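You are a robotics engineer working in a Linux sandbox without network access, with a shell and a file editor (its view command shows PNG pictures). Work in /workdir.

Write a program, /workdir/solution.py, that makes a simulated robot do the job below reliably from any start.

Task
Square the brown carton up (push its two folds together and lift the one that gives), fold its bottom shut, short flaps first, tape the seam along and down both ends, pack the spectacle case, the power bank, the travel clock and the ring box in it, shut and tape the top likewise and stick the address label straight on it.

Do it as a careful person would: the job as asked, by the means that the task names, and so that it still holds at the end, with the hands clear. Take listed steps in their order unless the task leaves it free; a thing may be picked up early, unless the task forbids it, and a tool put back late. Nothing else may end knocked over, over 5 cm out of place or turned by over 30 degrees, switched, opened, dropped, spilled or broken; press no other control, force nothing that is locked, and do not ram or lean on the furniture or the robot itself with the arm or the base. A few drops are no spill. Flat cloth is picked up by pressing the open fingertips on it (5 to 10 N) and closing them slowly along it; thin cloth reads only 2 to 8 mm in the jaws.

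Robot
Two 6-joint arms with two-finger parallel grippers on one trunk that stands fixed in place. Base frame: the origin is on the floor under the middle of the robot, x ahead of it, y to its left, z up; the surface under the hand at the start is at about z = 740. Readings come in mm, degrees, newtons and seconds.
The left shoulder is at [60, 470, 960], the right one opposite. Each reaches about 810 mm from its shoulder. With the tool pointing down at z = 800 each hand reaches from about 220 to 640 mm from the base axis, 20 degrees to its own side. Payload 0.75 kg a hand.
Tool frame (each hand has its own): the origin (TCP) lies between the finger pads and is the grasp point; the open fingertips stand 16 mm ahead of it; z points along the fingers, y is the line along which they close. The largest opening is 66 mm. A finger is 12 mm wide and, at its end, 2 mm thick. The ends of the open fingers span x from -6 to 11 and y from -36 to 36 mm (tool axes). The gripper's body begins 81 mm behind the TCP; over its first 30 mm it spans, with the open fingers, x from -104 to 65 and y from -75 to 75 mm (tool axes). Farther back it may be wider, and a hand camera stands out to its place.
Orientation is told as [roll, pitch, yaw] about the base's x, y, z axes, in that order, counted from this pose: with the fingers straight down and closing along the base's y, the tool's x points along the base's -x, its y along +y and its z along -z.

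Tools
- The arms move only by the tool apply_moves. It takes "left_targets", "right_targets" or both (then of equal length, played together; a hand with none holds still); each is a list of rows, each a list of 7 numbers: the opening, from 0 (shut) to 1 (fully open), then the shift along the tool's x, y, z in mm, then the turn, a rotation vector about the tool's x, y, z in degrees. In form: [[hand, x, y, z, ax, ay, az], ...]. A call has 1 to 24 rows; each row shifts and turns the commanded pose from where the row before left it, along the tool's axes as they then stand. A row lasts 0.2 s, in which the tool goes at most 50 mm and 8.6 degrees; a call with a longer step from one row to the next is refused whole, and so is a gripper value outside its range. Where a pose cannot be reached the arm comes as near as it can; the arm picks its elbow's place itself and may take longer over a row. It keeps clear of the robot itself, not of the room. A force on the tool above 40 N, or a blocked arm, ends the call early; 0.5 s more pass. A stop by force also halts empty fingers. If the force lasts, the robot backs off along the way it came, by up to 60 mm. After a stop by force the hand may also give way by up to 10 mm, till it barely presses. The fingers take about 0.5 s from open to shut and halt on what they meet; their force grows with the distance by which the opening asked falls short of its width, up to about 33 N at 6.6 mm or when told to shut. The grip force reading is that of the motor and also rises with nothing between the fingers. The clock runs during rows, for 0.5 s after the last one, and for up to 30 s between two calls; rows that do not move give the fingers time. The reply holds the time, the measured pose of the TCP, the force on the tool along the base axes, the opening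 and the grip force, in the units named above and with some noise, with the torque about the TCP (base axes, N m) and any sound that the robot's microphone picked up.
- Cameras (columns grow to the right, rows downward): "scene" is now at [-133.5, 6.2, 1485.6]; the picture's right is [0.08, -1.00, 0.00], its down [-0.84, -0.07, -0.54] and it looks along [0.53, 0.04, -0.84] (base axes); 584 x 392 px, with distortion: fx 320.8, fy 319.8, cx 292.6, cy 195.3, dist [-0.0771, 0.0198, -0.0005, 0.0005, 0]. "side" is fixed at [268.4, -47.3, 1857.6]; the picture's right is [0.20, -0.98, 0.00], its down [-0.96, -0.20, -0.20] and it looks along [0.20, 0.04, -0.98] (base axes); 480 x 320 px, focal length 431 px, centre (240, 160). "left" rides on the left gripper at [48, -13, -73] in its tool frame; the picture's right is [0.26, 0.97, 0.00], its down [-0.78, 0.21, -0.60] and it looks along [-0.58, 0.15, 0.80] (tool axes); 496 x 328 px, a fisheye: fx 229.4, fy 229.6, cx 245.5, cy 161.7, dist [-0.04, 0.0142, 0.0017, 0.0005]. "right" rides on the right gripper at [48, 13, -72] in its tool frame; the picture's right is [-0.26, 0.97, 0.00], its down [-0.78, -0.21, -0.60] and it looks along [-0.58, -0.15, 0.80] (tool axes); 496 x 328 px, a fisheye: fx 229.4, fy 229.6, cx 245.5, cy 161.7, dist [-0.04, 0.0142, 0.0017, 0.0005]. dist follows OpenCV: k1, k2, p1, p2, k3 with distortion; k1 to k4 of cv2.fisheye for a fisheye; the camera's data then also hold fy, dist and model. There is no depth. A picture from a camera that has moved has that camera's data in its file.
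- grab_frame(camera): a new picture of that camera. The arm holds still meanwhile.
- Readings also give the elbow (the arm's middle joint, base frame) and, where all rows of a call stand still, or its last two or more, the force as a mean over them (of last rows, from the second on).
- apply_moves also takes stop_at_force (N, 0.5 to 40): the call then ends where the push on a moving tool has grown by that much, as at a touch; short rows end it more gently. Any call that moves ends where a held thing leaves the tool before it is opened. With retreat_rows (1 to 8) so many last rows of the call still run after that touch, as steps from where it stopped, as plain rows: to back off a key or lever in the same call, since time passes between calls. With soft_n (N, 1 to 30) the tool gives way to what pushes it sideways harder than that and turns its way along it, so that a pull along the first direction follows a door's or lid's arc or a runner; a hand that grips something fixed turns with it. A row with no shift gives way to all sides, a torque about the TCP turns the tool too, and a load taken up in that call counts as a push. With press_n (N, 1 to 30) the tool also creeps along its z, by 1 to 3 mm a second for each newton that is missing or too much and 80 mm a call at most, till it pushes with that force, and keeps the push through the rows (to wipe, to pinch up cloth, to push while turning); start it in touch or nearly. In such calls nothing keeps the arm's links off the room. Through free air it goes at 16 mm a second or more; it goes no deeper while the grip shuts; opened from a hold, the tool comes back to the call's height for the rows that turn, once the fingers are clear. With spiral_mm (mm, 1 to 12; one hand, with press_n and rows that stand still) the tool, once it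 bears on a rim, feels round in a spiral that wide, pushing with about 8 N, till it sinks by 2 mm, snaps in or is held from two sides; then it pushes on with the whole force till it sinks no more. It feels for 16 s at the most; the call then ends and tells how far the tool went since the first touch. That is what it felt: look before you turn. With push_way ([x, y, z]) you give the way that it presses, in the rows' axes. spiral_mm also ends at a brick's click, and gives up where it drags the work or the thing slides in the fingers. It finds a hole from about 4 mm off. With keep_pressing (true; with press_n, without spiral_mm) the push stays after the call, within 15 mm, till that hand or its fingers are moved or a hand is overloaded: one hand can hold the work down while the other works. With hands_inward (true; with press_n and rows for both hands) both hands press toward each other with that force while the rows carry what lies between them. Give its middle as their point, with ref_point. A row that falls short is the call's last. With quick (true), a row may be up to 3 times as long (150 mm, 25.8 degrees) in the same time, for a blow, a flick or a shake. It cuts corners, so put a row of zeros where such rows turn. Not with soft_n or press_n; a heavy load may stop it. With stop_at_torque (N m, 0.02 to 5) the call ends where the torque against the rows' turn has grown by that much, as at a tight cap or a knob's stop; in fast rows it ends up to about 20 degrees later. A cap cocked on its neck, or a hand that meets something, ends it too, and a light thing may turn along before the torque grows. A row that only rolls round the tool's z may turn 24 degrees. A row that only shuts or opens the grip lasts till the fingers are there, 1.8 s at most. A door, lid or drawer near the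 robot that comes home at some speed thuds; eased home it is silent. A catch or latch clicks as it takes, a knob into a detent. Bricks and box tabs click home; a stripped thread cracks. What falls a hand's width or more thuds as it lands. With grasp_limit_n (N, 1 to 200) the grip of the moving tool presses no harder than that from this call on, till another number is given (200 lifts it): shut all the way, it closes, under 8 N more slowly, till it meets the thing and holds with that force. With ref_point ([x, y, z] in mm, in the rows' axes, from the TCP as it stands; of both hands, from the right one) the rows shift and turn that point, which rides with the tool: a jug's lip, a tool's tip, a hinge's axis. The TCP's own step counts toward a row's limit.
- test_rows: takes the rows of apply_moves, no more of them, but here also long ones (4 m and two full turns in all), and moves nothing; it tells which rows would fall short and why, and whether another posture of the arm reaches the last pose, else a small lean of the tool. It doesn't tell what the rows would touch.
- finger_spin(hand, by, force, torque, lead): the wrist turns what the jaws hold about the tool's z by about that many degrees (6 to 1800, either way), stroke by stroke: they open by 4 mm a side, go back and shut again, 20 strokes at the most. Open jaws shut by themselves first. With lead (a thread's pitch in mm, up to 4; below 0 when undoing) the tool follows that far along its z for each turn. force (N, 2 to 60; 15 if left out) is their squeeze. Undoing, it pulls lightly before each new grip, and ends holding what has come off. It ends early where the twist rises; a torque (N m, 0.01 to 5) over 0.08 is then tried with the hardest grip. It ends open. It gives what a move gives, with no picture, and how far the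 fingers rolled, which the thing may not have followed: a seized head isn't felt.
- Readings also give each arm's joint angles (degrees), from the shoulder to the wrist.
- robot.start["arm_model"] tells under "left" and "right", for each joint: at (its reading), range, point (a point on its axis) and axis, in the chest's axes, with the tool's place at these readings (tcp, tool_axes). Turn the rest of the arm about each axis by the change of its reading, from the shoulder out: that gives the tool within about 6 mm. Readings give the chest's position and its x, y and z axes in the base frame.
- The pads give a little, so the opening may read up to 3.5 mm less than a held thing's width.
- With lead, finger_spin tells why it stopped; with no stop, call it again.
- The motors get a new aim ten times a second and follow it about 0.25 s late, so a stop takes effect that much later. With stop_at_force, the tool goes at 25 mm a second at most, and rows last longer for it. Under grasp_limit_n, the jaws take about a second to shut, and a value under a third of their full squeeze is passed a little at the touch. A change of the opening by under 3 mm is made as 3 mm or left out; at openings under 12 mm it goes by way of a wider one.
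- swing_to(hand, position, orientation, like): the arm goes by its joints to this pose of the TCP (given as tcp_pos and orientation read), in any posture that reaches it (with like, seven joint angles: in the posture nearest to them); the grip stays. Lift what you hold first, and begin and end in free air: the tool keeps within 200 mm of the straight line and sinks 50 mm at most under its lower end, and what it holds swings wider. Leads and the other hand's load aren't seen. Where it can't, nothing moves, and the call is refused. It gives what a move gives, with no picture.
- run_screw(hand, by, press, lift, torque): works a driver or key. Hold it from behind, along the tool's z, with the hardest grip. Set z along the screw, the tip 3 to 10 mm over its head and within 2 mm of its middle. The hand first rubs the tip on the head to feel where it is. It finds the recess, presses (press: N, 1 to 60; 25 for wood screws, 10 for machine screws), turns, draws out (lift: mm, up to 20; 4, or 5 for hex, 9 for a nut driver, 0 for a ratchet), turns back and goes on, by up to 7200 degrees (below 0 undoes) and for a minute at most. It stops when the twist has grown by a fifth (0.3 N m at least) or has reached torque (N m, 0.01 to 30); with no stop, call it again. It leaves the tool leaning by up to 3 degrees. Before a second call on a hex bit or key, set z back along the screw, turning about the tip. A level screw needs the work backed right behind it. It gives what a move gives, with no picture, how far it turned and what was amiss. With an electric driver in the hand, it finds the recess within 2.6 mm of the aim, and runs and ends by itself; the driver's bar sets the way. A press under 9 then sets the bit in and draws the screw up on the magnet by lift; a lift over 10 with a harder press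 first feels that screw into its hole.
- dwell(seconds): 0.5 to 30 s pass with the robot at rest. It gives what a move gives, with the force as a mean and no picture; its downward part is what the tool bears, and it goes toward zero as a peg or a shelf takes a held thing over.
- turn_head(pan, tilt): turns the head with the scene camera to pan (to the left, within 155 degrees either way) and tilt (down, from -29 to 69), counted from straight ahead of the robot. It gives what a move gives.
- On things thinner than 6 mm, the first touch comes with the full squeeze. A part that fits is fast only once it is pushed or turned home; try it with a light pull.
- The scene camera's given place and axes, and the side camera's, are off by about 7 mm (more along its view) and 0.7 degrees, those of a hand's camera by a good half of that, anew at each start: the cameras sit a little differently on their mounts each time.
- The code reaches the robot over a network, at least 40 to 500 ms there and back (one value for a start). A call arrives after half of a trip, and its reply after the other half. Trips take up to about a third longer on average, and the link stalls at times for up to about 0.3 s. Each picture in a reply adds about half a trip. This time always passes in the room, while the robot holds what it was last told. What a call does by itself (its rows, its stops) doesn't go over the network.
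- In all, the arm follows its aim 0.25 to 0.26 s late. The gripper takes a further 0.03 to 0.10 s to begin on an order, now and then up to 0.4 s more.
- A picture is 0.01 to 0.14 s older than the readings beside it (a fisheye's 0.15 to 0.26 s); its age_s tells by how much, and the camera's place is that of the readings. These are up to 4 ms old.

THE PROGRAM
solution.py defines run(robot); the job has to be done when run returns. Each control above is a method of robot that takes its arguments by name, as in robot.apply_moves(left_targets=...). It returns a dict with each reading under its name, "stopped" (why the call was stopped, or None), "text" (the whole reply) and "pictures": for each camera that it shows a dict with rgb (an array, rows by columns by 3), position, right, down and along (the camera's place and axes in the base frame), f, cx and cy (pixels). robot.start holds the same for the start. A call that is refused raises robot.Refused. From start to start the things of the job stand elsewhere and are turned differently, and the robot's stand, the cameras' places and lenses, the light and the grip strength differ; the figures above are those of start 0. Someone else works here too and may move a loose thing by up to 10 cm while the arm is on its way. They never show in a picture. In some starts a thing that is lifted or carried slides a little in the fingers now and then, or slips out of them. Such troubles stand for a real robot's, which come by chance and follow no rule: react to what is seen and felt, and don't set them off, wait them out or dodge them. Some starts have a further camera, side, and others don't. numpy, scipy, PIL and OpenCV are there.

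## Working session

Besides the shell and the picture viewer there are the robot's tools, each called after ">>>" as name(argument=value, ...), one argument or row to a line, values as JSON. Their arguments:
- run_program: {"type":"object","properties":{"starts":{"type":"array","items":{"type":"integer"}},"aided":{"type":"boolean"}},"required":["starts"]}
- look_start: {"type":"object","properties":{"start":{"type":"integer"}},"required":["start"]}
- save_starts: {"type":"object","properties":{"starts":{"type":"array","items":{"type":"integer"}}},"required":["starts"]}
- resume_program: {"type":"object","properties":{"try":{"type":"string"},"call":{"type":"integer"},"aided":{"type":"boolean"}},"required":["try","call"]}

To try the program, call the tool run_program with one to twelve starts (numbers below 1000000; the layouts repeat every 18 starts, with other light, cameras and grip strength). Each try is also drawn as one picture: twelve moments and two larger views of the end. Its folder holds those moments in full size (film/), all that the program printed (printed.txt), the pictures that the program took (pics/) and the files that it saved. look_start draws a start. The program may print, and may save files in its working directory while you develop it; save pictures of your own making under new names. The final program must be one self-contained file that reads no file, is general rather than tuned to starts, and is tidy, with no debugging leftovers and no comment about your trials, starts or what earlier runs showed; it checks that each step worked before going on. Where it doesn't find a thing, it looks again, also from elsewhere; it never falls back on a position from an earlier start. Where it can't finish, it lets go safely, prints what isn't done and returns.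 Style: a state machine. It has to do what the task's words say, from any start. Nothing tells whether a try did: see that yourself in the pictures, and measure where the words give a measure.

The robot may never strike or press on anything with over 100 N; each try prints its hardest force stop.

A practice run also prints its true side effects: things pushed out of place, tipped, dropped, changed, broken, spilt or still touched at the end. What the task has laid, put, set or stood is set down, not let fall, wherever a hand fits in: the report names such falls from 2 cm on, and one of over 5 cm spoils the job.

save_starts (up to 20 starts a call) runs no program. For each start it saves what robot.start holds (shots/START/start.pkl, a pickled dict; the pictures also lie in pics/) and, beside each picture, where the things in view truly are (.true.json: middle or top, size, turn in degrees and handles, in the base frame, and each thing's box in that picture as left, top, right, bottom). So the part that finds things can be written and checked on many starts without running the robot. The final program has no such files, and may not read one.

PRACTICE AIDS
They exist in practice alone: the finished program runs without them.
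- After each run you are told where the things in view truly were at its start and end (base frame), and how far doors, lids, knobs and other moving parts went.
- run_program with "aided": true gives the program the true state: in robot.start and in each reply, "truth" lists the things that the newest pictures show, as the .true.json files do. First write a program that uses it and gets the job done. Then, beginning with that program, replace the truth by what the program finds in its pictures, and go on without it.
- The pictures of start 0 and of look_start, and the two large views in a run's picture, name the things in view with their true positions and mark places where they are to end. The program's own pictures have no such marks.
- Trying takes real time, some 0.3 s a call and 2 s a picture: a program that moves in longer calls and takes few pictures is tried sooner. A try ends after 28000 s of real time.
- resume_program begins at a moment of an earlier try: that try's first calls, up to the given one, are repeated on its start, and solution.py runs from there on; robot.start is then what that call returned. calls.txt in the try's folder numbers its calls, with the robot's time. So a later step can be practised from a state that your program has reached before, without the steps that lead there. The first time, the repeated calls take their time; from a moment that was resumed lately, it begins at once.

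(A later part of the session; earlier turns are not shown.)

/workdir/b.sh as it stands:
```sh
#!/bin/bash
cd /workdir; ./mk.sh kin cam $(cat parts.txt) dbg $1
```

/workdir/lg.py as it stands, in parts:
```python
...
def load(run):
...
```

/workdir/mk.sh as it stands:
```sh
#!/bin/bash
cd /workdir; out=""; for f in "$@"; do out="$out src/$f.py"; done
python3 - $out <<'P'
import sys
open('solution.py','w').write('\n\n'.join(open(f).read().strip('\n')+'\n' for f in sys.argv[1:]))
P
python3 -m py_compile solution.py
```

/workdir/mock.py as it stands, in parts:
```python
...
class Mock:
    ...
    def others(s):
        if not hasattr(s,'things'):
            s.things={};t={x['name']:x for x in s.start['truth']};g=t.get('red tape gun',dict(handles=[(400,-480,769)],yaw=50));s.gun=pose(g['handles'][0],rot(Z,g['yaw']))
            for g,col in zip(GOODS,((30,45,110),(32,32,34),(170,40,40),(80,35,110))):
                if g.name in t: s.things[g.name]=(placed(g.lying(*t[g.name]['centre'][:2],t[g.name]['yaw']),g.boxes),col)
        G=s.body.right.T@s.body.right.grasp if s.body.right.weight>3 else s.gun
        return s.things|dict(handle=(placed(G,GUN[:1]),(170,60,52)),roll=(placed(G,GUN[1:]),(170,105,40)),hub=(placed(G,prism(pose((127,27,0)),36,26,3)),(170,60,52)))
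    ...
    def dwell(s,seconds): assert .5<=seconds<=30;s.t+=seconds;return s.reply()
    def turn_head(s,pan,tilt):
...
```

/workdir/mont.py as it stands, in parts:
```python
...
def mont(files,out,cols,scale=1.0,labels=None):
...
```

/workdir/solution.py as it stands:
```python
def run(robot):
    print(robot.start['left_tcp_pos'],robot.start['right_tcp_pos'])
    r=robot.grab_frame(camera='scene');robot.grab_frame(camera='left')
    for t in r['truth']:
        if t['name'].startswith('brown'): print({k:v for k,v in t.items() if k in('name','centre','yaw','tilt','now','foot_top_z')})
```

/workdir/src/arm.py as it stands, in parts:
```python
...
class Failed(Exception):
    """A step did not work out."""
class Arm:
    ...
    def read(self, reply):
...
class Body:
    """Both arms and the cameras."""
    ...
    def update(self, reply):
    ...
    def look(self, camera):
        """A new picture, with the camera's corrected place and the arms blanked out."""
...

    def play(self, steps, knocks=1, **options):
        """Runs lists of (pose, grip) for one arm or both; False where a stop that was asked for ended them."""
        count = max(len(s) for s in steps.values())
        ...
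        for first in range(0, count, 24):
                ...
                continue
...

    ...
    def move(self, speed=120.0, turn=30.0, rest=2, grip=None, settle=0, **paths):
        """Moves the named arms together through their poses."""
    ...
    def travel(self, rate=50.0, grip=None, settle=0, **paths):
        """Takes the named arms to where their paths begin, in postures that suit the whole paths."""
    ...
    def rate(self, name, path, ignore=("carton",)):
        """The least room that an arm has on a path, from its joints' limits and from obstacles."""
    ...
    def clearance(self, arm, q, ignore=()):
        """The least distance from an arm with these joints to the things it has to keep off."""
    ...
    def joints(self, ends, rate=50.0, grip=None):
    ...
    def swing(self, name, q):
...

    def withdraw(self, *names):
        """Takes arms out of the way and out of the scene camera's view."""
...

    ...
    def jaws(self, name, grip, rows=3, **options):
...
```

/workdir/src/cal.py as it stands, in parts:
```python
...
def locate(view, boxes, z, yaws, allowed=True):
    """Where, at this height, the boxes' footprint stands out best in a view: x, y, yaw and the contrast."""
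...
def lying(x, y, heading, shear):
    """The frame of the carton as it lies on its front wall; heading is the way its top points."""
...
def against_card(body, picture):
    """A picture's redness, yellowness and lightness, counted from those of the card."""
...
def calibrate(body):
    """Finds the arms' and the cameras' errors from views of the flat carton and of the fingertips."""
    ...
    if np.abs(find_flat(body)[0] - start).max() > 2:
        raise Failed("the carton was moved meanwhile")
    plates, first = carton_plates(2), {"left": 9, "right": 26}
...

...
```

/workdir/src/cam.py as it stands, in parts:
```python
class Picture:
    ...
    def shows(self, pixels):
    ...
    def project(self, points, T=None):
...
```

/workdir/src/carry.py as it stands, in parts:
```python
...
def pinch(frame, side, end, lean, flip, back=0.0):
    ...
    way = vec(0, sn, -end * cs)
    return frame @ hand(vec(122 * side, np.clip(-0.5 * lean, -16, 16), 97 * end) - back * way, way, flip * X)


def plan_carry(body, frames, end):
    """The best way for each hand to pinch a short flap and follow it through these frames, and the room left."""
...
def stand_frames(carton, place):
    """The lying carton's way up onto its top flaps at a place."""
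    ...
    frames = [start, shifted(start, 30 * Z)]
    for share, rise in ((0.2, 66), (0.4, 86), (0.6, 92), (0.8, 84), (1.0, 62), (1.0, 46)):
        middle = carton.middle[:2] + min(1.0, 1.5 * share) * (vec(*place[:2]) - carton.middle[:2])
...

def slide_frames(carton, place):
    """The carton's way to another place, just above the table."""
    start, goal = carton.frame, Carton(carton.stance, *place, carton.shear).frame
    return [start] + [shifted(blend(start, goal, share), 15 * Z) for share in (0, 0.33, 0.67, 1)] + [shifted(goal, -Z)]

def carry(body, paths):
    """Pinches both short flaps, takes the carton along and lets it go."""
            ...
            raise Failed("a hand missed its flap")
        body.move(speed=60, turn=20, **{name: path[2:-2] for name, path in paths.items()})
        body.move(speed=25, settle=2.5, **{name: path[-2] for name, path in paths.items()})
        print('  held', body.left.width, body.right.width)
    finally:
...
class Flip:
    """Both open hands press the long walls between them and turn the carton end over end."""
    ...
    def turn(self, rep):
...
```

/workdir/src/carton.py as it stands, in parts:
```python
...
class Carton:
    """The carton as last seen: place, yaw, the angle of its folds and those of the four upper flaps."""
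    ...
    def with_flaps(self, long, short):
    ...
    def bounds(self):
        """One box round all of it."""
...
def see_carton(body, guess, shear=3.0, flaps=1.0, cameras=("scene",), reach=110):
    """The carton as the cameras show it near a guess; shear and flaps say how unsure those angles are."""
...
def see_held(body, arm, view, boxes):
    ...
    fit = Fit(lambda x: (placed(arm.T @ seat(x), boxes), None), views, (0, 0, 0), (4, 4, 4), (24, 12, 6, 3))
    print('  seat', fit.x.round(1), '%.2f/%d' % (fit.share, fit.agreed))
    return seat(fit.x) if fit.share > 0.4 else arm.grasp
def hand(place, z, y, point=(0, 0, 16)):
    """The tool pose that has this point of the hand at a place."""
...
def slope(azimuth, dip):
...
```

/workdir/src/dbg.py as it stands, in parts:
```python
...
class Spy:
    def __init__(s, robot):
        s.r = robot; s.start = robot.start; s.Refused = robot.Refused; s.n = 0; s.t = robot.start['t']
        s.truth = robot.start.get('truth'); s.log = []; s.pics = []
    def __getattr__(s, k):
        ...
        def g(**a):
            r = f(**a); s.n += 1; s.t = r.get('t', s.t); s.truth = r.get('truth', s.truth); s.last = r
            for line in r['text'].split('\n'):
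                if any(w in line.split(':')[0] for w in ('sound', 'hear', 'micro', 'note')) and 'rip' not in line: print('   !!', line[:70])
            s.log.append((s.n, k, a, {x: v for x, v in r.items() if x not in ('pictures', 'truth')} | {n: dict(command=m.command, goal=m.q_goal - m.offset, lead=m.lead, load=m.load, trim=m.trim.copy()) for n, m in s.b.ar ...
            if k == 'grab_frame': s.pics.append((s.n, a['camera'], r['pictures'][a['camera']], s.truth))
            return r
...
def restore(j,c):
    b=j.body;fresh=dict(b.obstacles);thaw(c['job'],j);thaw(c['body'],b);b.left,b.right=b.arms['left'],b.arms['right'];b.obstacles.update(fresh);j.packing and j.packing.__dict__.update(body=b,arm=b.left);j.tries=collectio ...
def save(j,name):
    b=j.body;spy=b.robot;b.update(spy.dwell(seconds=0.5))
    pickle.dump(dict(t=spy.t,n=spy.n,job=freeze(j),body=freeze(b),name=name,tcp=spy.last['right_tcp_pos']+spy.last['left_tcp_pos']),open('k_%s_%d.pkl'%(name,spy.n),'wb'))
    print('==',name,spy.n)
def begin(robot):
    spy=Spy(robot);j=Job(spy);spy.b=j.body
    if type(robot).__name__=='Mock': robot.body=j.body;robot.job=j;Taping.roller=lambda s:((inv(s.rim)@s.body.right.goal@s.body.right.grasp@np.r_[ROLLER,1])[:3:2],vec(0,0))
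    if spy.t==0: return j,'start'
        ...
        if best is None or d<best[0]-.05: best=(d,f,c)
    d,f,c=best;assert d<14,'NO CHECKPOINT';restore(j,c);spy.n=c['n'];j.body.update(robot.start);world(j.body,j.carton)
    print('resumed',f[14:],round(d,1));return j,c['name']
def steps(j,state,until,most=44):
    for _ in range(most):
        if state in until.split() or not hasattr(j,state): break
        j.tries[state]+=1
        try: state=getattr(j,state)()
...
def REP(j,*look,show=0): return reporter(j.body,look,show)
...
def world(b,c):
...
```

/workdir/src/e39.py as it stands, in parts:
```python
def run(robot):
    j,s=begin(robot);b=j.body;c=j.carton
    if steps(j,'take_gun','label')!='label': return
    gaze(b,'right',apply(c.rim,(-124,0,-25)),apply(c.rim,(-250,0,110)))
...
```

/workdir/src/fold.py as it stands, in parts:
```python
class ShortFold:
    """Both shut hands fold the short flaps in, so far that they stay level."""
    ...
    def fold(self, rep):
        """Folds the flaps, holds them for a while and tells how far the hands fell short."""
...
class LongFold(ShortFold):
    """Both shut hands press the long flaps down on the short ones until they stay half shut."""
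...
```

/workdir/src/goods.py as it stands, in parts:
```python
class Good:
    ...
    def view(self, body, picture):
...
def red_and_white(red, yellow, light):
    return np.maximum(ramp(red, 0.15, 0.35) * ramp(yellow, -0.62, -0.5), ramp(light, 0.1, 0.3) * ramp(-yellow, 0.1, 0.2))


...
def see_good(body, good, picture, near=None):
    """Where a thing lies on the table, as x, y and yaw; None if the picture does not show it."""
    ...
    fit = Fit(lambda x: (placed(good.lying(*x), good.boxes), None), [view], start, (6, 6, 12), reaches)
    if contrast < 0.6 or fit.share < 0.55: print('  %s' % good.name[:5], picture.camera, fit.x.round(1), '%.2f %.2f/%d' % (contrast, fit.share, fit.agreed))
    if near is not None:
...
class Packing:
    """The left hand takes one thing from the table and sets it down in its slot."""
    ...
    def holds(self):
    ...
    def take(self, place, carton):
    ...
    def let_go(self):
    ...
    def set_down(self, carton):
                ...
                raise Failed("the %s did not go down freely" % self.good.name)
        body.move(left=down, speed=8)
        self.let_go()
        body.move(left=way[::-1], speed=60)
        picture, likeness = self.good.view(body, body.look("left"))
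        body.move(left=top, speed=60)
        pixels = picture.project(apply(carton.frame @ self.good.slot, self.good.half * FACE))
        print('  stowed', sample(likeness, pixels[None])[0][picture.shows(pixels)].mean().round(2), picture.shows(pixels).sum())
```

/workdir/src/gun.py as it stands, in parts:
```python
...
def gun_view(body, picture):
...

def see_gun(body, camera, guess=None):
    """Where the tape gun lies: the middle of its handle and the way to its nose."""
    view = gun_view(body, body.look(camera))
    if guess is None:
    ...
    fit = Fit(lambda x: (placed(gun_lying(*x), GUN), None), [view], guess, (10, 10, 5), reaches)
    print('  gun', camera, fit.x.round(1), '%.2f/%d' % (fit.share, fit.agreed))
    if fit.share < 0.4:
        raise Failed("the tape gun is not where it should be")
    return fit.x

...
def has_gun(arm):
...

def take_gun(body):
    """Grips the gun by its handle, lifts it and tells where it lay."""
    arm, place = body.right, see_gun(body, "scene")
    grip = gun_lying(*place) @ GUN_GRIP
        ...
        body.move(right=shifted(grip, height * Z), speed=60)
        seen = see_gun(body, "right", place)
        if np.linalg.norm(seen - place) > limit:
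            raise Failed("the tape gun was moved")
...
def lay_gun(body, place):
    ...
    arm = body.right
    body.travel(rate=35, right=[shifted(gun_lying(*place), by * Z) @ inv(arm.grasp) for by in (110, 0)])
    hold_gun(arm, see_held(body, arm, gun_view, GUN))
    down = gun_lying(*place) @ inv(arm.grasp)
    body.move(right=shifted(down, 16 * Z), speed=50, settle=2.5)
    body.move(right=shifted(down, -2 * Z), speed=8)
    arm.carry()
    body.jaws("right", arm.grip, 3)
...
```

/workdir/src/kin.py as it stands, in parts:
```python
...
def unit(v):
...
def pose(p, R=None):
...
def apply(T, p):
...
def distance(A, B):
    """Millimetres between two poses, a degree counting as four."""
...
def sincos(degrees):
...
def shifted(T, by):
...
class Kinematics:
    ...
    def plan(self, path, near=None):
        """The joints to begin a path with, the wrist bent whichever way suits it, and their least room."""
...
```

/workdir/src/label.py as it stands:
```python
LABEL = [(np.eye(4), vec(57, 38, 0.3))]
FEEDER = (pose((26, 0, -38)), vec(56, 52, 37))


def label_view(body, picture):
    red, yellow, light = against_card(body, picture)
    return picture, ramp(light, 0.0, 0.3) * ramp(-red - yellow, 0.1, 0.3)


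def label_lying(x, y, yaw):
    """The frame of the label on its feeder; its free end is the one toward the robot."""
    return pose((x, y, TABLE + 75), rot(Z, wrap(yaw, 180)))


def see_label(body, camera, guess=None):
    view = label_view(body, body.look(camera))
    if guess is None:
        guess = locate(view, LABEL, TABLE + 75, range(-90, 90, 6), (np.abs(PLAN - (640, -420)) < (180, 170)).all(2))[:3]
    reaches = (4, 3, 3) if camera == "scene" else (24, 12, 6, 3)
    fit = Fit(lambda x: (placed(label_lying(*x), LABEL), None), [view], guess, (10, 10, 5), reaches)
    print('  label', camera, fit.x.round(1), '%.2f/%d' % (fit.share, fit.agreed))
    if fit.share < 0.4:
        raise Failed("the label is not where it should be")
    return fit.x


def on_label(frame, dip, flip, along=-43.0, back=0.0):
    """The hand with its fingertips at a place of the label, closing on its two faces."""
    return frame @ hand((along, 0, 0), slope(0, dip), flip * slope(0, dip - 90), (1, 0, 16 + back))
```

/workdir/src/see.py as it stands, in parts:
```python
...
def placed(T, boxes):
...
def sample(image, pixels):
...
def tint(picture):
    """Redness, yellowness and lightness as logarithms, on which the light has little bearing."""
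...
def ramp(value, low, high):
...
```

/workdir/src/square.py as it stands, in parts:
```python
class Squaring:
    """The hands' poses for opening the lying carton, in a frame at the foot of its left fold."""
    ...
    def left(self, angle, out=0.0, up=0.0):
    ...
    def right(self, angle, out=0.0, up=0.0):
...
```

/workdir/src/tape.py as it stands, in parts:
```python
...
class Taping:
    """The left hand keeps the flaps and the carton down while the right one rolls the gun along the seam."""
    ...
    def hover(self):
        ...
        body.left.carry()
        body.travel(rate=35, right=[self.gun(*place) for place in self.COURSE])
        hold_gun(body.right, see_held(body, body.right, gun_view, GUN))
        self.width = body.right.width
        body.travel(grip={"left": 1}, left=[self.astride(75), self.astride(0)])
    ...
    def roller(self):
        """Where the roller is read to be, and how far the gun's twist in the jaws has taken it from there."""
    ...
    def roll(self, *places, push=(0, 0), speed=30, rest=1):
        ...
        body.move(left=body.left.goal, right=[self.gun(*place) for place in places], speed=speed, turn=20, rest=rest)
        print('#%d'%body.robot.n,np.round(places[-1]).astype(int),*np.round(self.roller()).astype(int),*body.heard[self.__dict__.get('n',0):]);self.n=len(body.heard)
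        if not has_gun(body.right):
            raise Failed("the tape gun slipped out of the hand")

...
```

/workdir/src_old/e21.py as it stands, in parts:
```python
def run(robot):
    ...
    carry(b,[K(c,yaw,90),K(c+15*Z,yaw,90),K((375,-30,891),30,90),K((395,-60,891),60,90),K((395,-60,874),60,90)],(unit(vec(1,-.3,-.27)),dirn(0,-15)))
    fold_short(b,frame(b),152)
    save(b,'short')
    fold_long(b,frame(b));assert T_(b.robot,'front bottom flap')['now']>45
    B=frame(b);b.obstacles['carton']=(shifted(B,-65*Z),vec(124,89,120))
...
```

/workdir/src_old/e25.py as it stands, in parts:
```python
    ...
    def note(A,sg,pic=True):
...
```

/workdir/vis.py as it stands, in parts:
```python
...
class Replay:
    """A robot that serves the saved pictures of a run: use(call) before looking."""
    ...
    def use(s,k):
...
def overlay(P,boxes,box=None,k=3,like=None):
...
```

```bash
cd /workdir; ./b.sh e41; cat > a1.py <<'E'
from vis import *
import mont
r=Replay('088_start2');ims=[]
for k,f in enumerate(r.files):
    n=r.log[r.grabs[k]][0]
    if 282<=n<=302 or n>=624:
        c=pickle.load(open('runs/088_start2/k_%s.pkl'%('flip_284' if n<400 else 'label_626'),'rb'));restore(r.j,c)
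        b=r.use(k);cam=f.split('_')[-1][:-4];P=b.look(cam);C=r.j.carton;t=tint(P);im=P.rgb[...,::-1].copy()
        print(n,cam)
        for name,pts in (('top',[(x,0,2) for x in range(-105,106,30)]),('-',[(-124,0,z) for z in (-10,-20,-30,-40,-50)]),('+',[(124,0,z) for z in (-10,-20,-30,-40,-50)])):
            pts=np.array(pts,float);nrm={'top':Z,'-':-X,'+':X}[name]
            if (apply(inv(C.rim),P.T[:3,3])-pts[0])@nrm<20: continue
            px=np.array([P.project(apply(C.rim,pts+y*Y)) for y in(0,-50,50)]);s=sample(t,px);ok=np.all([P.shows(p) for p in px],0)
            d=s[0]-(s[1]+s[2])/2;print('  ',name,ok*1,(d[:,0]*100).round(),(d[:,1]*100).round())
            for p in px.reshape(-1,2): cv2.circle(im,tuple(p.round().astype(int)),1,(255,0,0),-1)
        ims.append(im[:330,50:500] if cam=='scene' else im[:,20:470])
mont.mont(ims[:6],'v/m.png',3,.95)
E
python3 a1.py
```

```text
283 scene
   top [1 1 1 1 1 1 1 1] [23. 22. 22. 22. 22. 22. 22. 22.] [55. 52. 51. 50. 54. 52. 49. 46.]
   + [1 1 1 1 1] [23. 20. 20. 18. 17.] [59. 43. 40. 41. 33.]
288 right
   top [1 0 0 0 0 0 0 0] [ 3.  9. 13. 20. 19. 19. 23. 19.] [-7.  4. 17. 26. 30. 32. 34. 28.]
   - [1 1 1 1 1] [21. 21. 21. 22. 21.] [62. 61. 62. 62. 62.]
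294 left
   top [0 0 0 0 0 0 0 0] [19. 18. 19. 20. 21. 20. 22. 23.] [33. 34. 36. 39. 45. 49. 52. 58.]
   + [1 1 1 1 1] [25. 23. 23. 22. 22.] [72. 71. 66. 62. 58.]
302 scene
   top [1 1 1 1 1 1 1 1] [22. 22. 22. 22. 22. 21. 22. 21.] [52. 55. 52. 51. 53. 53. 49. 46.]
   + [1 1 1 1 1] [23. 20. 19. 18. 17.] [53. 37. 35. 41. 36.]
625 scene
   top [1 1 1 1 1 1 1 1] [22. 21. 22. 21. 20. 21. 21. 20.] [50. 53. 51. 50. 46. 43. 45. 40.]
   + [1 1 1 1 1] [20. 19. 20. 21. 20.] [42. 39. 41. 42. 43.]
631 right
   top [1 1 0 0 0 0 0 0] [ 8. 12. 14. 16. 21. 18.  9.  1.] [ 0. 11. 18. 23. 32. 32.  4.  4.]
   - [1 1 1 1 1] [23. 22. 25. 24. 23.] [72. 69. 71. 71. 67.]
638 left
   top [0 0 0 0 0 0 0 0] [19. 20. 19. 20. 20. 21. 21. 22.] [34. 37. 37. 40. 45. 48. 50. 52.]
   + [1 1 1 1 1] [20. 18. 17. 18. 19.] [40. 35. 37. 32. 33.]
```

View /workdir/v/m.png

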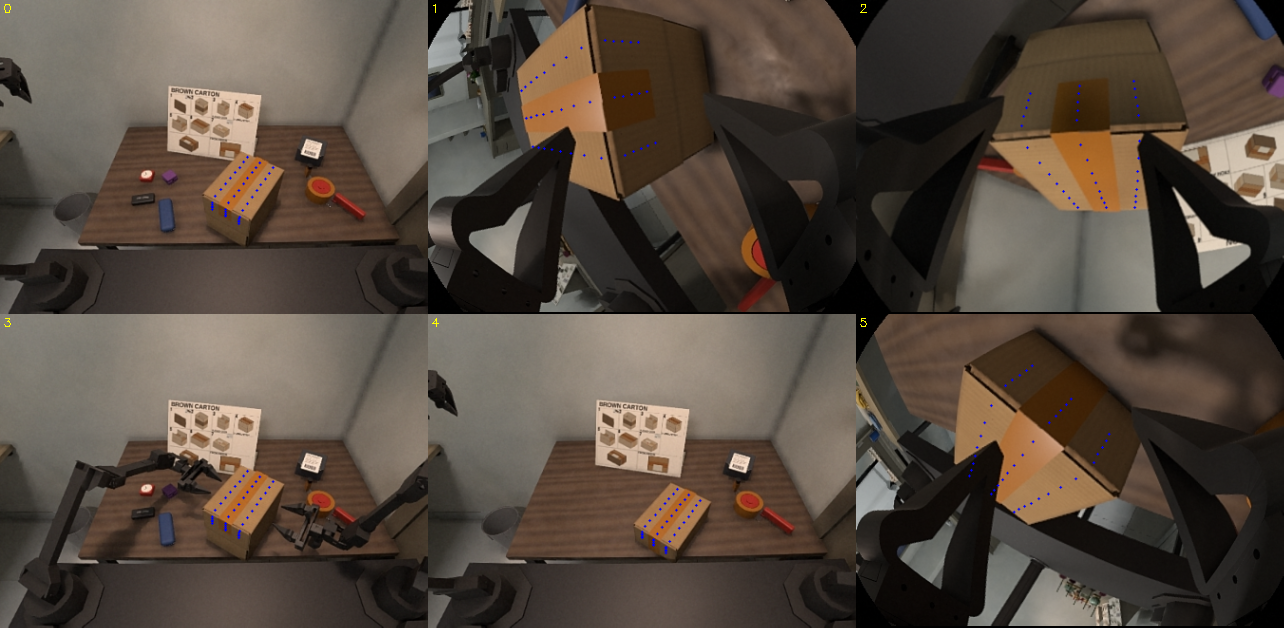

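```bash
cd /workdir; cat > a1.py <<'E'
from vis import *
import mont
r=Replay('088_start2');ims=[];ns=[r.log[g][0] for g in r.grabs]
print([(n,f.split('_')[-1][:-4]) for n,f in zip(ns,r.files) if 324<n<345 or 402<n<425 or 204<n<226])
def at(n,ck):
    restore(r.j,pickle.load(open(glob.glob('runs/088_start2/k_*_%d.pkl'%ck)[0],'rb')));k=ns.index(n);b=r.use(k);b.left.held=b.right.held=[];return b,b.look(r.files[k].split('_')[-1][:-4])
L=lambda lo,hi,cam:[n for n,f in zip(ns,r.files) if lo<n<hi and cam in f]
for g,n,ck,x in((GOODS[2],L(402,420,'left')[1],402,(555.7,363.2,-3.2)),(GOODS[0],L(324,341,'left')[1],324,(350.1,239.6,14.4))):
    b,P=at(n,ck);v=g.view(b,P);B=placed(g.lying(*x),g.boxes)
    ims+=[overlay(P,B,(100,420,20,260),2),overlay(P,B,(100,420,20,260),2,v[1])]
mont.mont(ims,'v/m.png',2,1)
E
python3 a1.py
```

```text
[(205, 'scene'), (210, 'right'), (213, 'right'), (225, 'right'), (325, 'scene'), (330, 'left'), (333, 'left'), (403, 'scene'), (407, 'left'), (410, 'left')]
```

View /workdir/v/m.png

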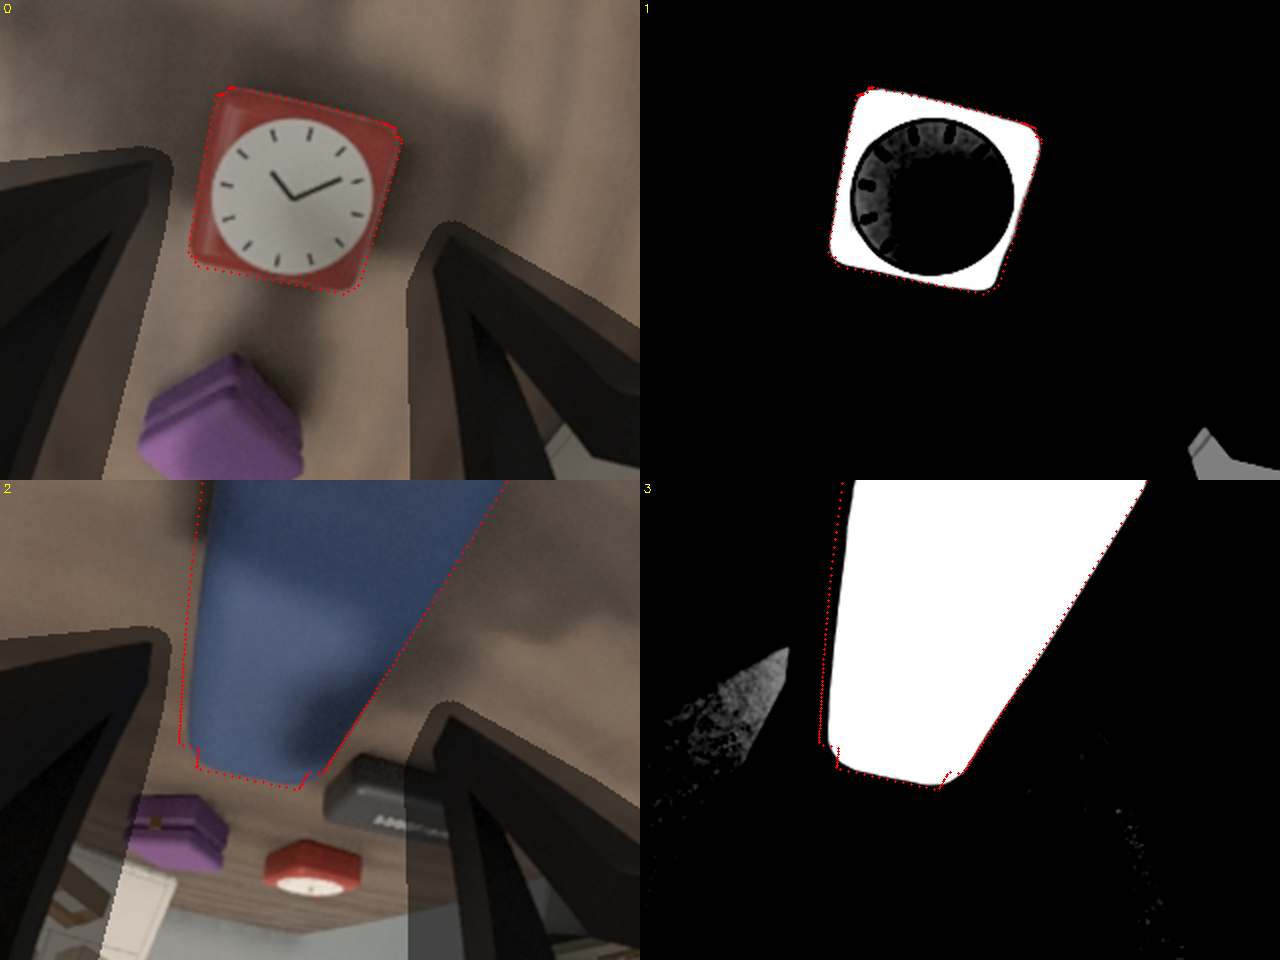

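```bash
cd /workdir; cp -r src src_bak1; python3 - <<'E'
import re
def sub(f,a,b,n=1):
    s=open('src/%s.py'%f).read();assert s.count(a)>=1,(f,a);open('src/%s.py'%f,'w').write(s.replace(a,b) if n==0 else s.replace(a,b,n))
# arm: peer, seek, back_off
sub('arm','''    def play(self, steps''','''    def peer(self, name, eye, target):
        """A picture of a target that a hand's camera takes from eye."""
        way, lens = unit(np.subtract(target, eye)), aim((-0.45, 0.13 * SIDE[name], 0.88), Y)
        turns = [rot(way, roll) @ aim(way, X) @ lens.T for roll in range(0, 360, 20)]
        poses = [pose(eye - R @ (48, -13 * SIDE[name], -72.5), R) for R in turns]
        self.travel(grip={name: 1}, **{name: max(poses, key=lambda T: min(self.rate(name, [T], ()), 20) - T[2, 2])})
        return self.look(name)

    def seek(self, what, name, see):
        """What see finds in the head's picture or, failing that, in those of a hand over its side of the table."""
        found = see(self.look("scene"))
        for x, y in ((300, 380), (420, 250), (420, 480)):
            if found is None:
                found = see(self.peer(name, vec(x, y * SIDE[name], 1180), (x + 120, y * SIDE[name], 740)))
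        if found is None:
            raise Failed("the %s is not in sight" % what)
        return found

    def play(self, steps''')
sub('arm','''    def withdraw(self''','''    def back_off(self):
        """Stops pushing and draws the hands that are near something a little up and back."""
        for arm in self.arms.values():
            arm.push = np.zeros(3)
        near = [arm for arm in self.arms.values() if self.clearance(arm, arm.q) < 25]
        if near:
            self.move(speed=40, **{arm.name: shifted(arm.goal, 45 * Z - 20 * arm.goal[:3, 2]) for arm in near})

    def withdraw(self''')
# carry
sub('carry','97 * end','88 * end')
sub('carry','(1.0, 62), (1.0, 46)','(1.0, 70), (1.0, 46)')
sub('carry','15 * Z) for share','20 * Z) for share')
sub('carry','''body.move(speed=60, turn=20, **{name: path[2:-2] for name, path in paths.items()})
        body.move(speed=25, settle=2.5, **''','''body.move(speed=60, turn=20, settle=2.5, **{name: path[2:-2] for name, path in paths.items()})
        body.move(speed=20, **''')
sub('carry',"print('  held', body.left.width, body.right.width)","print('  held', body.left.width, body.right.width, body.left.lag()[2].round(), body.right.lag()[2].round())")
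# gun
sub('gun','''def see_gun(body, camera, guess=None):
    """Where the tape gun lies: the middle of its handle and the way to its nose."""
    view = gun_view(body, body.look(camera))''','''def see_gun(body, picture, guess=None):
    """Where the tape gun lies, as the middle of its handle and the way to its nose, or None."""
    view = gun_view(body, picture)''')
sub('gun','''if camera == "scene" else (24''','''if picture.camera == "scene" else (24''')
sub('gun','''    print('  gun', camera, fit.x.round(1), '%.2f/%d' % (fit.share, fit.agreed))
    if fit.share < 0.4:
        raise Failed("the tape gun is not where it should be")
    return fit.x''','''    if fit.share < 0.6: print('  gun', picture.camera, fit.x.round(1), '%.2f/%d' % (fit.share, fit.agreed))
    return fit.x if fit.share > 0.33 else None''')
sub('gun','''arm, place = body.right, see_gun(body, "scene")''','''arm, place = body.right, body.seek("tape gun", "right", lambda picture: see_gun(body, picture))''')
sub('gun','''seen = see_gun(body, "right", place)
        if np''','''seen = see_gun(body, body.look("right"), place)
        if seen is None or np''')
sub('gun','''def take_gun(body):''','''def check_gun(arm):
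    if not has_gun(arm):
        raise Failed("the tape gun is not in the hand")


def take_gun(body):''')
sub('gun','''for by in (110, 0)])
''','''for by in (110, 0)])
    check_gun(arm)
''')
sub('gun','''speed=50, settle=2.5)
''','''speed=50, settle=2.5)
    check_gun(arm)
''')
sub('tape','''        if not has_gun(body.right):
            raise Failed("the tape gun slipped out of the hand")''','''        check_gun(body.right)''')
sub('tape','''in self.COURSE])
''','''in self.COURSE])
        check_gun(body.right)
''')
sub('tape',"        print('#%d'%body.robot.n,np.round(places[-1]).astype(int),*np.round(self.roller()).astype(int),*body.heard[self.__dict__.get('n',0):]);self.n=len(body.heard)\n",
 "        note('#%d'%body.robot.n,np.round(places[-1]).astype(int),*np.round(self.roller()).astype(int),*body.heard[self.__dict__.get('n',0):]);self.n=len(body.heard)\n")
open('src/tape.py','a').write('''

def shows_tape(picture, rim, points):
    """Whether the card is redder at these points of the seam than to both sides of them."""
    pixels = np.array([picture.project(apply(rim, np.add(points, y * Y))) for y in (0, -50, 50)])
    red = sample(tint(picture)[..., 0], pixels)
    shown = np.all([picture.shows(row) for row in pixels], 0)
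    print('  tape', (100 * (red[0] - red[1:].mean(0))[shown]).round().astype(int))
    return shown.sum() > 1 and (red[0] - red[1:].mean(0))[shown].min() > 0.08


def is_taped(body, carton):
    """Looks at the seam and at both ends."""
    rim, picture = carton.rim, body.look("scene")
    ends = {side: [(124 * side, 0, z) for z in (-12, -22, -32)] for side in (-1, 1)}
    if not all(shows_tape(picture, rim, part) for part in ([(x, 0, 2) for x in range(-105, 106, 21)], ends[1])):
        return False
    return shows_tape(body.peer("right", apply(rim, (-260, 0, 100)), apply(rim, ends[-1][1])), rim, ends[-1])
''')
# goods
sub('goods','''    return np.maximum(ramp(red, 0.15, 0.35) * ramp(yellow, -0.62, -0.5), ramp(light, 0.1, 0.3) * ramp(-yellow, 0.1, 0.2))
''','''    frame, dial = ramp(red, 0.15, 0.35) * ramp(yellow, -0.62, -0.5), ramp(light, 0.1, 0.3) * ramp(-yellow, 0.1, 0.2)
    patches = cv2.findContours((frame > 0.5).astype(np.uint8), cv2.RETR_EXTERNAL, cv2.CHAIN_APPROX_SIMPLE)[0]
    inside = cv2.drawContours(np.zeros_like(frame), [cv2.convexHull(patch) for patch in patches], -1, 1, -1)
    return np.max([frame, dial, cv2.erode(inside, np.ones((3, 3)))], 0)
''')
sub('goods',"if contrast < 0.6 or fit.share < 0.55: print","if contrast < 0.6 or fit.share < 0.4: print")
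sub('goods','''        body.move(left=down, speed=8)
        self.let_go()
        body.move(left=way[::-1], speed=60)
        picture, likeness = self.good.view(body, body.look("left"))
        body.move(left=top, speed=60)
        pixels = picture.project(apply(carton.frame @ self.good.slot, self.good.half * FACE))
        print('  stowed', sample(likeness, pixels[None])[0][picture.shows(pixels)].mean().round(2), picture.shows(pixels).sum())
''','''        body.move(left=down, speed=8)
        held = self.holds()
        self.let_go()
        body.move(left=way[::-1] + [top], speed=60)
        if not held:
            raise Failed("the %s slipped out of the hand" % self.good.name)
''')
sub('carton',"    print('  seat', fit.x.round(1)","    if fit.share < 0.45 or np.abs(fit.x).max() > 3: print('  seat', fit.x.round(1)")
open('src/label.py','w').write('''LABEL = [(np.eye(4), vec(57, 38, 0.3))]
FEEDER_HEIGHT = TABLE + 75
AT_FEEDER = (np.abs(PLAN - (620, -400)) < (220, 220)).all(2)


def label_view(body, picture):
    red, yellow, light = against_card(body, picture)
    return picture, ramp(light, 0.0, 0.3) * ramp(-red - yellow, 0.1, 0.3)


def label_lying(x, y, yaw, z=FEEDER_HEIGHT):
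    return pose((x, y, z), rot(Z, yaw))


def see_label(body, picture, guess=None, z=FEEDER_HEIGHT):
    """Where the label lies at this height, as x, y and the way from its free end, or None."""
    view = label_view(body, picture)
    if guess is None:
        guess = locate(view, LABEL, z, range(-90, 90, 6), AT_FEEDER)[:3]
    reaches = (4, 3, 3) if picture.camera == "scene" else (24, 12, 6, 3)
    fit = Fit(lambda x: (placed(label_lying(*x, z), LABEL), None), [view], guess, (10, 10, 5), reaches)
    if fit.share < 0.8: print('  label', picture.camera, fit.x.round(1), '%.2f/%d' % (fit.share, fit.agreed))
    return fit.x if fit.share > 0.4 else None


class Labelling:
    """The right hand peels the label off its feeder by the free end, rolls it on to the top and presses it down."""

    SPOT, LENGTH = pose((0, 44, 2.5), rot(Z, 180)), 99.0

    def __init__(self, body, carton):
        self.body, self.arm, self.spot, self.flip = body, body.right, carton.rim @ self.SPOT, 1

    def on(self, frame, dip=35, along=-43.0, back=0.0):
        """The hand with its fingertips at a place of the label, closing on its two faces."""
        return frame @ hand((along, 0, 0), slope(0, dip), self.flip * slope(0, dip - 90), (1, 0, 16 + back))

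    def arc(self, angle, up=0.0):
        """The hand when the label's far end is on the carton and the label rises from there at this angle."""
        sn, cs = sincos(angle)
        return self.on(self.spot @ pose((self.LENGTH * (1 - cs), 0, self.LENGTH * sn + up)))

    def peel(self):
        body, arm = self.body, self.arm
        place = body.seek("label", "right", lambda picture: see_label(body, picture))
        rooms = {}
        for self.flip in (1, -1):
            rooms[self.flip] = min(arm.kin.plan([T])[1] for T in (self.on(label_lying(*place)), self.arc(10)))
        self.flip = max(rooms, key=rooms.get); print('  flips', rooms)
        arm.carry()
        body.travel(grip={"right": 1}, right=[self.on(label_lying(*place), 55, -25, 100), self.on(label_lying(*place))])
        seen = see_label(body, body.look("right"), place)
        if seen is None or np.linalg.norm(seen - place) > 25:
            raise Failed("the label was moved")
        grip = self.on(label_lying(*seen))
        body.move(right=self.on(label_lying(*seen), back=35), grip=0.4, speed=60, settle=1.5)
        body.move(right=grip, speed=20, settle=1.2)
        body.jaws("right", 0, 5)
        body.move(right=shifted(grip, 90 * Z), speed=20)
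        if see_label(body, body.look("right"), seen) is not None:
            raise Failed("the label stayed on its feeder")
        arm.carry(held=[apply(inv(self.on(np.eye(4), 0)), LABEL[0][1] * CORNERS)])

    def hover(self):
        self.body.travel(rate=35, right=[self.arc(46, 50), self.arc(10)])

    def lay(self):
        body = self.body
        body.move(right=self.arc(46, 15), speed=40, settle=1.5)
        body.move(right=[self.arc(angle) for angle in (46, 36, 24, 16, 9)], speed=15)
        self.arm.carry()
        body.jaws("right", 0.12, 4)
        body.move(right=shifted(self.arc(9), self.spot[:3, :3] @ (-35, 0, 2)), speed=15)
        body.move(right=shifted(self.arm.goal, 70 * Z))

    def smooth(self):
        """Presses the label down from its far end to the near one and tells by how much it is askew."""
        body, spot = self.body, self.spot
        planned = vec(*spot[:2, 3], math.degrees(math.atan2(spot[1, 0], spot[0, 0])))
        seen = see_label(body, body.peer("right", apply(spot, (-60, 0, 190)), spot[:3, 3]), planned, spot[2, 3])
        if seen is None:
            raise Failed("the label is not on the carton")
        print('  laid', (seen - planned).round(1))
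        tips = [self.on(label_lying(*seen, spot[2, 3]), 75, along) for along in (46, 23, 0, -23, -46)]
        body.travel(grip={"right": 0}, right=[shifted(tips[0], 40 * Z)] + tips)
        body.move(right=shifted(tips[0], 12 * Z), speed=50, settle=2)
        for tip in tips:
            body.move(right=[shifted(tip, by * Z) for by in (8, -7)], speed=12, rest=3); print('  press', self.arm.lag()[2].round(), self.arm.force[2].round(), end='')
            body.move(right=shifted(tip, 10 * Z), speed=30, rest=0)
        body.move(right=shifted(tips[-1], 70 * Z))
        return abs(seen[2] - planned[2])
''')
E
cat > src/job.py <<'E'
class Job:
    """The state machine: each state is a method that does one step, checks it and names the next state."""

    BEGIN_AGAIN = {"tape": "take_gun", "lay_gun": "take_gun", "stow": "take_good"}

    def __init__(self, robot):
        self.body = Body(robot)
        self.carton = self.found = self.gun = self.packing = self.labelling = None
        self.taped, self.unpacked = False, list(GOODS)
        self.visits, self.mishaps = collections.Counter(), collections.Counter()
        self.undone = ["square the carton up", "fold the bottom shut", "tape the bottom",
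                       *("pack the " + good.name for good in GOODS), "fold the top shut", "tape the top",
                       "stick the label on straight"]

    def done(self, step):
        side = "bottom" if self.carton.stance == INVERTED else "top"
        self.undone = [other for other in self.undone if other != step.format(side)]

    def find(self, expected=None, **doubts):
        """Takes the hands away and looks for the carton."""
        self.carton = expected or self.carton
        self.body.obstacles["carton"] = self.carton.bounds()
        world(self.body, self.carton)
        self.body.withdraw()
        self.carton = see_carton(self.body, self.carton, **doubts)
        return self.carton

    def confirm(self):
        """Makes sure that the carton has stayed where it was while the hands came to it."""
        seen = see_carton(self.body, self.carton)
        if distance(seen.frame, self.carton.frame) > 14:
            self.carton = seen
            raise Failed("the carton was moved")

    def start(self):
        body = self.body
        body.robot.turn_head(pan=(0, 0, 12, -12)[self.mishaps["start"]], tilt=58 if self.mishaps["start"] else 50)
        body.obstacles["table"] = pose((500, 0, 770)), vec(500, 700, 60)
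        body.joints({name: REST for name in SIDE})
        for name in SIDE:
            body.swing(name, REST)
        flat = Carton(LYING, *calibrate(body), 2)
        del body.obstacles["table"]
        self.found = self.find(flat)
        return "square"

    def square(self):
        carton = self.carton
        if carton.shear > 78:
            self.done("square the carton up")
            return "stand"
        way = Squaring(self.body, carton, self.found, self.visits["square"] - 1)
        way.hover()
        self.confirm()
        self.find((crack if way.flat else bend)(self.body, way, REP(self)), shear=12)
        return "square"

    def move_carton(self, frames, end, result, least=-99):
        paths, room = plan_carry(self.body, frames, end)
        if room < least:
            return False
        self.body.travel(grip=1, **paths)
        self.confirm()
        carry(self.body, paths)
        self.find(result, shear=5)
        return True

    def stand(self):
        carton = self.carton
        if carton.stance == INVERTED:
            return "bench"
        there = np.linalg.norm(carton.x[:3] - OPEN_GROUND) < 25
        if not self.move_carton(stand_frames(carton, STAND), -1, Carton(INVERTED, *STAND, 90), -99 if there else 12):
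            self.move_carton(slide_frames(carton, OPEN_GROUND), -1, Carton(LYING, *OPEN_GROUND, carton.shear))
        return "stand"

    def bench(self):
        carton = self.carton
        if np.abs((carton.x[:3] - BENCH) / (14, 14, 3.5)).max() < 1:
            return "fold_short"
        self.move_carton(slide_frames(carton, BENCH), 1, Carton(carton.stance, *BENCH, carton.shear))
        return "bench"

    def fold_short(self):
        way = ShortFold(self.body, self.carton)
        way.hover()
        self.confirm()
        print('  short', way.fold(REP(self)).round(1))
        self.find(self.carton.with_flaps(0, 87), shear=3, flaps=3)
        return "fold_long"

    def fold_long(self):
        way = LongFold(self.body, self.carton)
        way.hover()
        self.confirm()
        print('  long', way.fold(REP(self)).round(1))
        self.find(self.carton.with_flaps(53, 88), shear=3, flaps=8)
        self.done("fold the {} shut")
        return "take_gun"

    def take_gun(self):
        place = take_gun(self.body)
        self.gun = place if self.gun is None else self.gun
        check_gun(self.body.right)
        return "lay_gun" if self.taped else "tape"

    def tape(self):
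        way = Taping(self.body, self.carton)
        way.hover()
        self.confirm()
        way.tape(); print('  heard', ''.join(w[0] for w in self.body.heard))
        self.carton, self.taped = self.carton.with_flaps(90, 90), True
        self.body.obstacles["carton"] = self.carton.bounds()
        self.body.withdraw("left")
        return "lay_gun"

    def lay_gun(self):
        lay_gun(self.body, self.gun)
        self.gun, self.taped = None, False
        return "check_tape"

    def check_tape(self):
        if not is_taped(self.body, self.find()):
            self.body.withdraw()
            return "take_gun"
        self.done("tape the {}")
        self.body.withdraw()
        return "flip" if self.carton.stance == INVERTED else "peel_label"

    def flip(self):
        if self.carton.stance == UPRIGHT:
            return "take_good"
        way = Flip(self.body, self.carton)
        way.hover()
        self.confirm()
        way.turn(REP(self))
        self.find(Carton(UPRIGHT, *PACKING), shear=1, flaps=3)
        return "flip"

    def take_good(self):
        body, (good, *others) = self.body, self.unpacked
        picture = body.look("scene")
        for other in others:
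            place = see_good(body, other, picture)
            if place is not None:
                body.obstacles[other.name] = other.lying(*place), other.half
        place = body.seek(good.name, "left", lambda picture: see_good(body, good, picture))
        body.obstacles[good.name] = good.lying(*place), good.half
        self.packing = Packing(body, good)
        self.packing.take(place, self.carton)
        del body.obstacles[good.name]
        return "stow"

    def stow(self):
        self.packing.hover(self.carton)
        self.confirm()
        self.packing.set_down(self.carton)
        self.done("pack the " + self.unpacked.pop(0).name)
        self.find()
        return "take_good" if self.unpacked else "bench"

    def peel_label(self):
        self.labelling = Labelling(self.body, self.carton)
        self.labelling.peel()
        return "lay_label"

    def lay_label(self):
        self.labelling.hover()
        self.labelling.lay()
        return "smooth_label"

    def smooth_label(self):
        if self.labelling.smooth() < 6:
            self.done("stick the label on straight")
        return None

    def recover(self, state):
        """Frees the hands after a step went wrong and names the state to go on with."""
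        body = self.body
        body.back_off()
        if has_gun(body.right) and self.gun is not None or state == "stow" and self.packing.holds():
            return state
        for name, arm in body.arms.items():
            arm.carry()
            body.jaws(name, 1)
        if state != "start":
            self.find(shear=12 if state == "square" else 3, flaps=5)
        return self.BEGIN_AGAIN.get(state, state)

    def leave(self):
        """Sets down what the hands still hold and takes them away."""
        if has_gun(self.body.right) and self.gun is not None:
            lay_gun(self.body, self.gun)
        self.body.withdraw()
E
cat > src/main.py <<'E'
def run(robot):
    job, state = begin(robot)
    troubled = False
    while state and job.mishaps[state] < 4 and job.visits[state] < 12:
        try:
            if troubled:
                state, troubled = job.recover(state), False
            job.visits[state] += 1
            state = getattr(job, state)()
            save(job, state)
        except (Failed, robot.Refused) as trouble:
            print("FAILED %s: %s" % (state, trouble), job.body.robot.n)
            job.mishaps[state] += 1
            troubled = True
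    try:
        job.leave()
    except (Failed, robot.Refused) as trouble:
        print("leaving: %s" % trouble)
    print("not done: " + ", ".join(job.undone) if job.undone else "done")
E
python3 - <<'E'
s=open('/workdir/src/dbg.py').read()
s=s.replace("j.tries=collections.Counter(j.tries);","j.visits=collections.Counter(j.visits);j.mishaps=collections.Counter(j.mishaps);j.labelling and j.labelling.__dict__.update(body=b,arm=b.right);")
s=s.replace("j.tries[state]+=1","j.visits[state]+=1").replace("    print('==',name,spy.n)","    print('%s:%d'%(name,spy.n),end=' ')")
s=s.replace("def save(j,name):\n    b=j.body;spy=b.robot;b.update(spy.dwell(seconds=0.5))","def note(*a): print(*a,file=open('notes.txt','a'))\ndef save(j,name):\n    b=j.body;spy=b.robot")
s=s.replace("tcp=spy.last['right_tcp_pos']+spy.last['left_tcp_pos']","tcp=spy.moved['right_tcp_pos']+spy.moved['left_tcp_pos']").replace("s.last = r\n","s.last = r\n            if 'left_tcp_pos' in r: s.moved = r\n")
s=s.replace("s.log = []; s.pics = []","s.log = []; s.pics = []; s.moved = robot.start").replace("if k == 'grab_frame': s.pics.append((s.n, a['camera'], r['pictures'][a['camera']], s.truth))","s.log.clear()")
s=s.replace("and 'rip' not in line: print('   !!', line[:70])","and 'rip' not in line and 'snap' not in line: print('   !!', s.n, line[:70])")
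open('/workdir/src/dbg.py','w').write(s)
E
./b.sh main; cat > /tmp/patch.py <<'E'
s=open('/workdir/mock.py').read()
s=s.replace("        G=s.body.right.T@s.body.right.grasp if","""        j=s.job;l=[x for x in s.start['truth'] if 'address' in x['name']] or [dict(centre=(650,-400),yaw=-110)];F=label_lying(*l[0]['centre'][:2],l[0]['yaw']+90)
        if j.labelling and s.body.right.grip==0 and s.body.right.T[0,3]>450: s.peeled=True
        s.things['label']=(placed(j.labelling.spot if hasattr(s,'peeled') else F,LABEL),(250,250,250))
        G=s.body.right.T@s.body.right.grasp if""")
open('/workdir/mock.py','w').write(s)
E
python3 /tmp/patch.py; cat > src/e44.py <<'E'
def run(robot):
    j,s=begin(robot);j.taped=False;j.body.right.carry()
    print(is_taped(j.body,j.find()));j.body.withdraw()
    steps(j,'peel_label','None');j.leave();print(j.undone[-1:])
    j.body.look('scene');print([t for t in j.body.robot.truth or [] if 'address' in t['name']])
E
sed -i "s/if state in until.split() or not hasattr(j,state): break/if not state or state in until.split(): break/" src/dbg.py; ./b.sh e44; time python3 mock.py 088_start2 626
```

```text
resumed 088_start2/k_label_626.pkl 0.5
  tape [0 0 0 0 0 0 0 0 0 0 0]
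False
  flips {1: np.float64(26.680638363660023), -1: np.float64(26.35510837720267)}
  label right [ 666.8 -376.9  -25.1] 0.55/31
  label right [ 666.8 -376.9  -25.1] 0.00/0
lay_label:641 smooth_label:649   laid [ 1.1  1.  -0.1]
  press -0.0 0.0  press -0.0 0.0  press -0.0 0.0  press -0.0 0.0  press -0.0 0.0None:669 ['tape the top']
[{'name': 'address label', 'centre': [664.0, -377.0, 815.0], 'size': [76.0, 114.0, 0.0], 'yaw': -115.0, 'tilt': 0, 'foot_top_z': [814.0, 816.0], 'box': [398, 121, 419, 136]}]
mock done t=1565 calls=49
real	0m16.710s
user	0m20.740s
sys	0m2.595s
```

```bash
cd /workdir; python3 - <<'E'
s=open('/workdir/src/dbg.py').read()
s=s.replace("s.moved = r\n","s.moved = r; s.at = s.n\n").replace("pickle.dump(dict(t=spy.t,n=spy.n,","pickle.dump(dict(t=spy.moved['t'],n=spy.at,").replace("%(name,spy.n),'wb'","%(name,spy.at),'wb'").replace("%(name,spy.n),end","%(name,spy.at),end").replace("s.moved = robot.start","s.moved = robot.start; s.at = 0")
s=s.replace("robot.body=j.body;robot.job=j;","robot.body=j.body;robot.job=j;globals()['is_taped']=lambda *a:True;").replace("spy.n=c['n'];","spy.n=spy.at=c['n'];")
open('/workdir/src/dbg.py','w').write(s)
E
./b.sh main; time python3 mock.py 13 | cut -c1-200 | tail -40
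```

```text
cal 1.07 0.13
square:49   z 743.4 751.2 413.5
2.1 8.2
  see 411 -31 -4 22 1.00/95
square:70   see 405 -92 -4 83 0.94/90
square:96 stand:96   rooms [(5, -22, 1), (3, -22, 1)]
  rooms [(22, -32, 1), (21, -40, 1)]
TIGHT left [368, 22, -1]
  held 2.5 2.5 0.0 0.0
stand:110   rooms [(21, -12, 1), (18, -12, 1)]
  held 2.5 2.5 -0.0 -0.0
stand:123 bench:123   rooms [(25, 0, 1), (24, -12, 1)]
  held 2.5 2.5 -0.0 -0.0
bench:134 fold_short:134   short 0.2
  see 366 -54 145 90 0 87 0 87 0.99/137
fold_long:149   long -0.0
  see 365 -53 145 90 53 88 53 88 1.00/122
take_gun:163 tape:177   heard 
lay_gun:227 check_tape:238 flip:240   see 380 -14 168 90 0 0 1 0 0.97/99
flip:266 take_good:266 ROOM left 2.119709760397285 [ 38.3  -4.3 149.4 -15.   10.3  20.5]
stow:284   seat [0. 0. 0.] 0.00/0
take_good:299 stow:317   seat [0. 0. 0.] 0.00/0
take_good:333 stow:350   seat [0. 0. 0.] 0.00/0
take_good:364 stow:382   seat [0. 0. 0.] 0.00/0
bench:395   rooms [(25, 0, 1), (23, -22, 1)]
  held 2.5 2.5 -0.0 0.0
bench:407 fold_short:407   short -0.0
  see 367 -54 145 90 -1 87 0 87 1.00/107
fold_long:422 ROOM right 3.8173565976190673 [ 56.4 -13.  130.8  -2.3  22.3   3.1]
  long -0.0
  see 365 -53 145 90 53 88 53 88 1.00/102
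take_gun:438 tape:452   heard 
lay_gun:501 check_tape:511 peel_label:513   flips {1: np.float64(25.733019747757595), -1: np.float64(25.39947823330681)}
  label right [ 647.9 -347.6  -25.8] 0.00/0
lay_label:526 smooth_label:534   laid [-2.1  1.2  0. ]
  press -0.0 0.0  press -0.0 0.0  press -0.0 0.0  press -0.0 0.0  press -0.0 0.0None:554 done
mock done t=1182 calls=557
real	3m9.703s
user	4m1.840s
sys	0m23.118s
```

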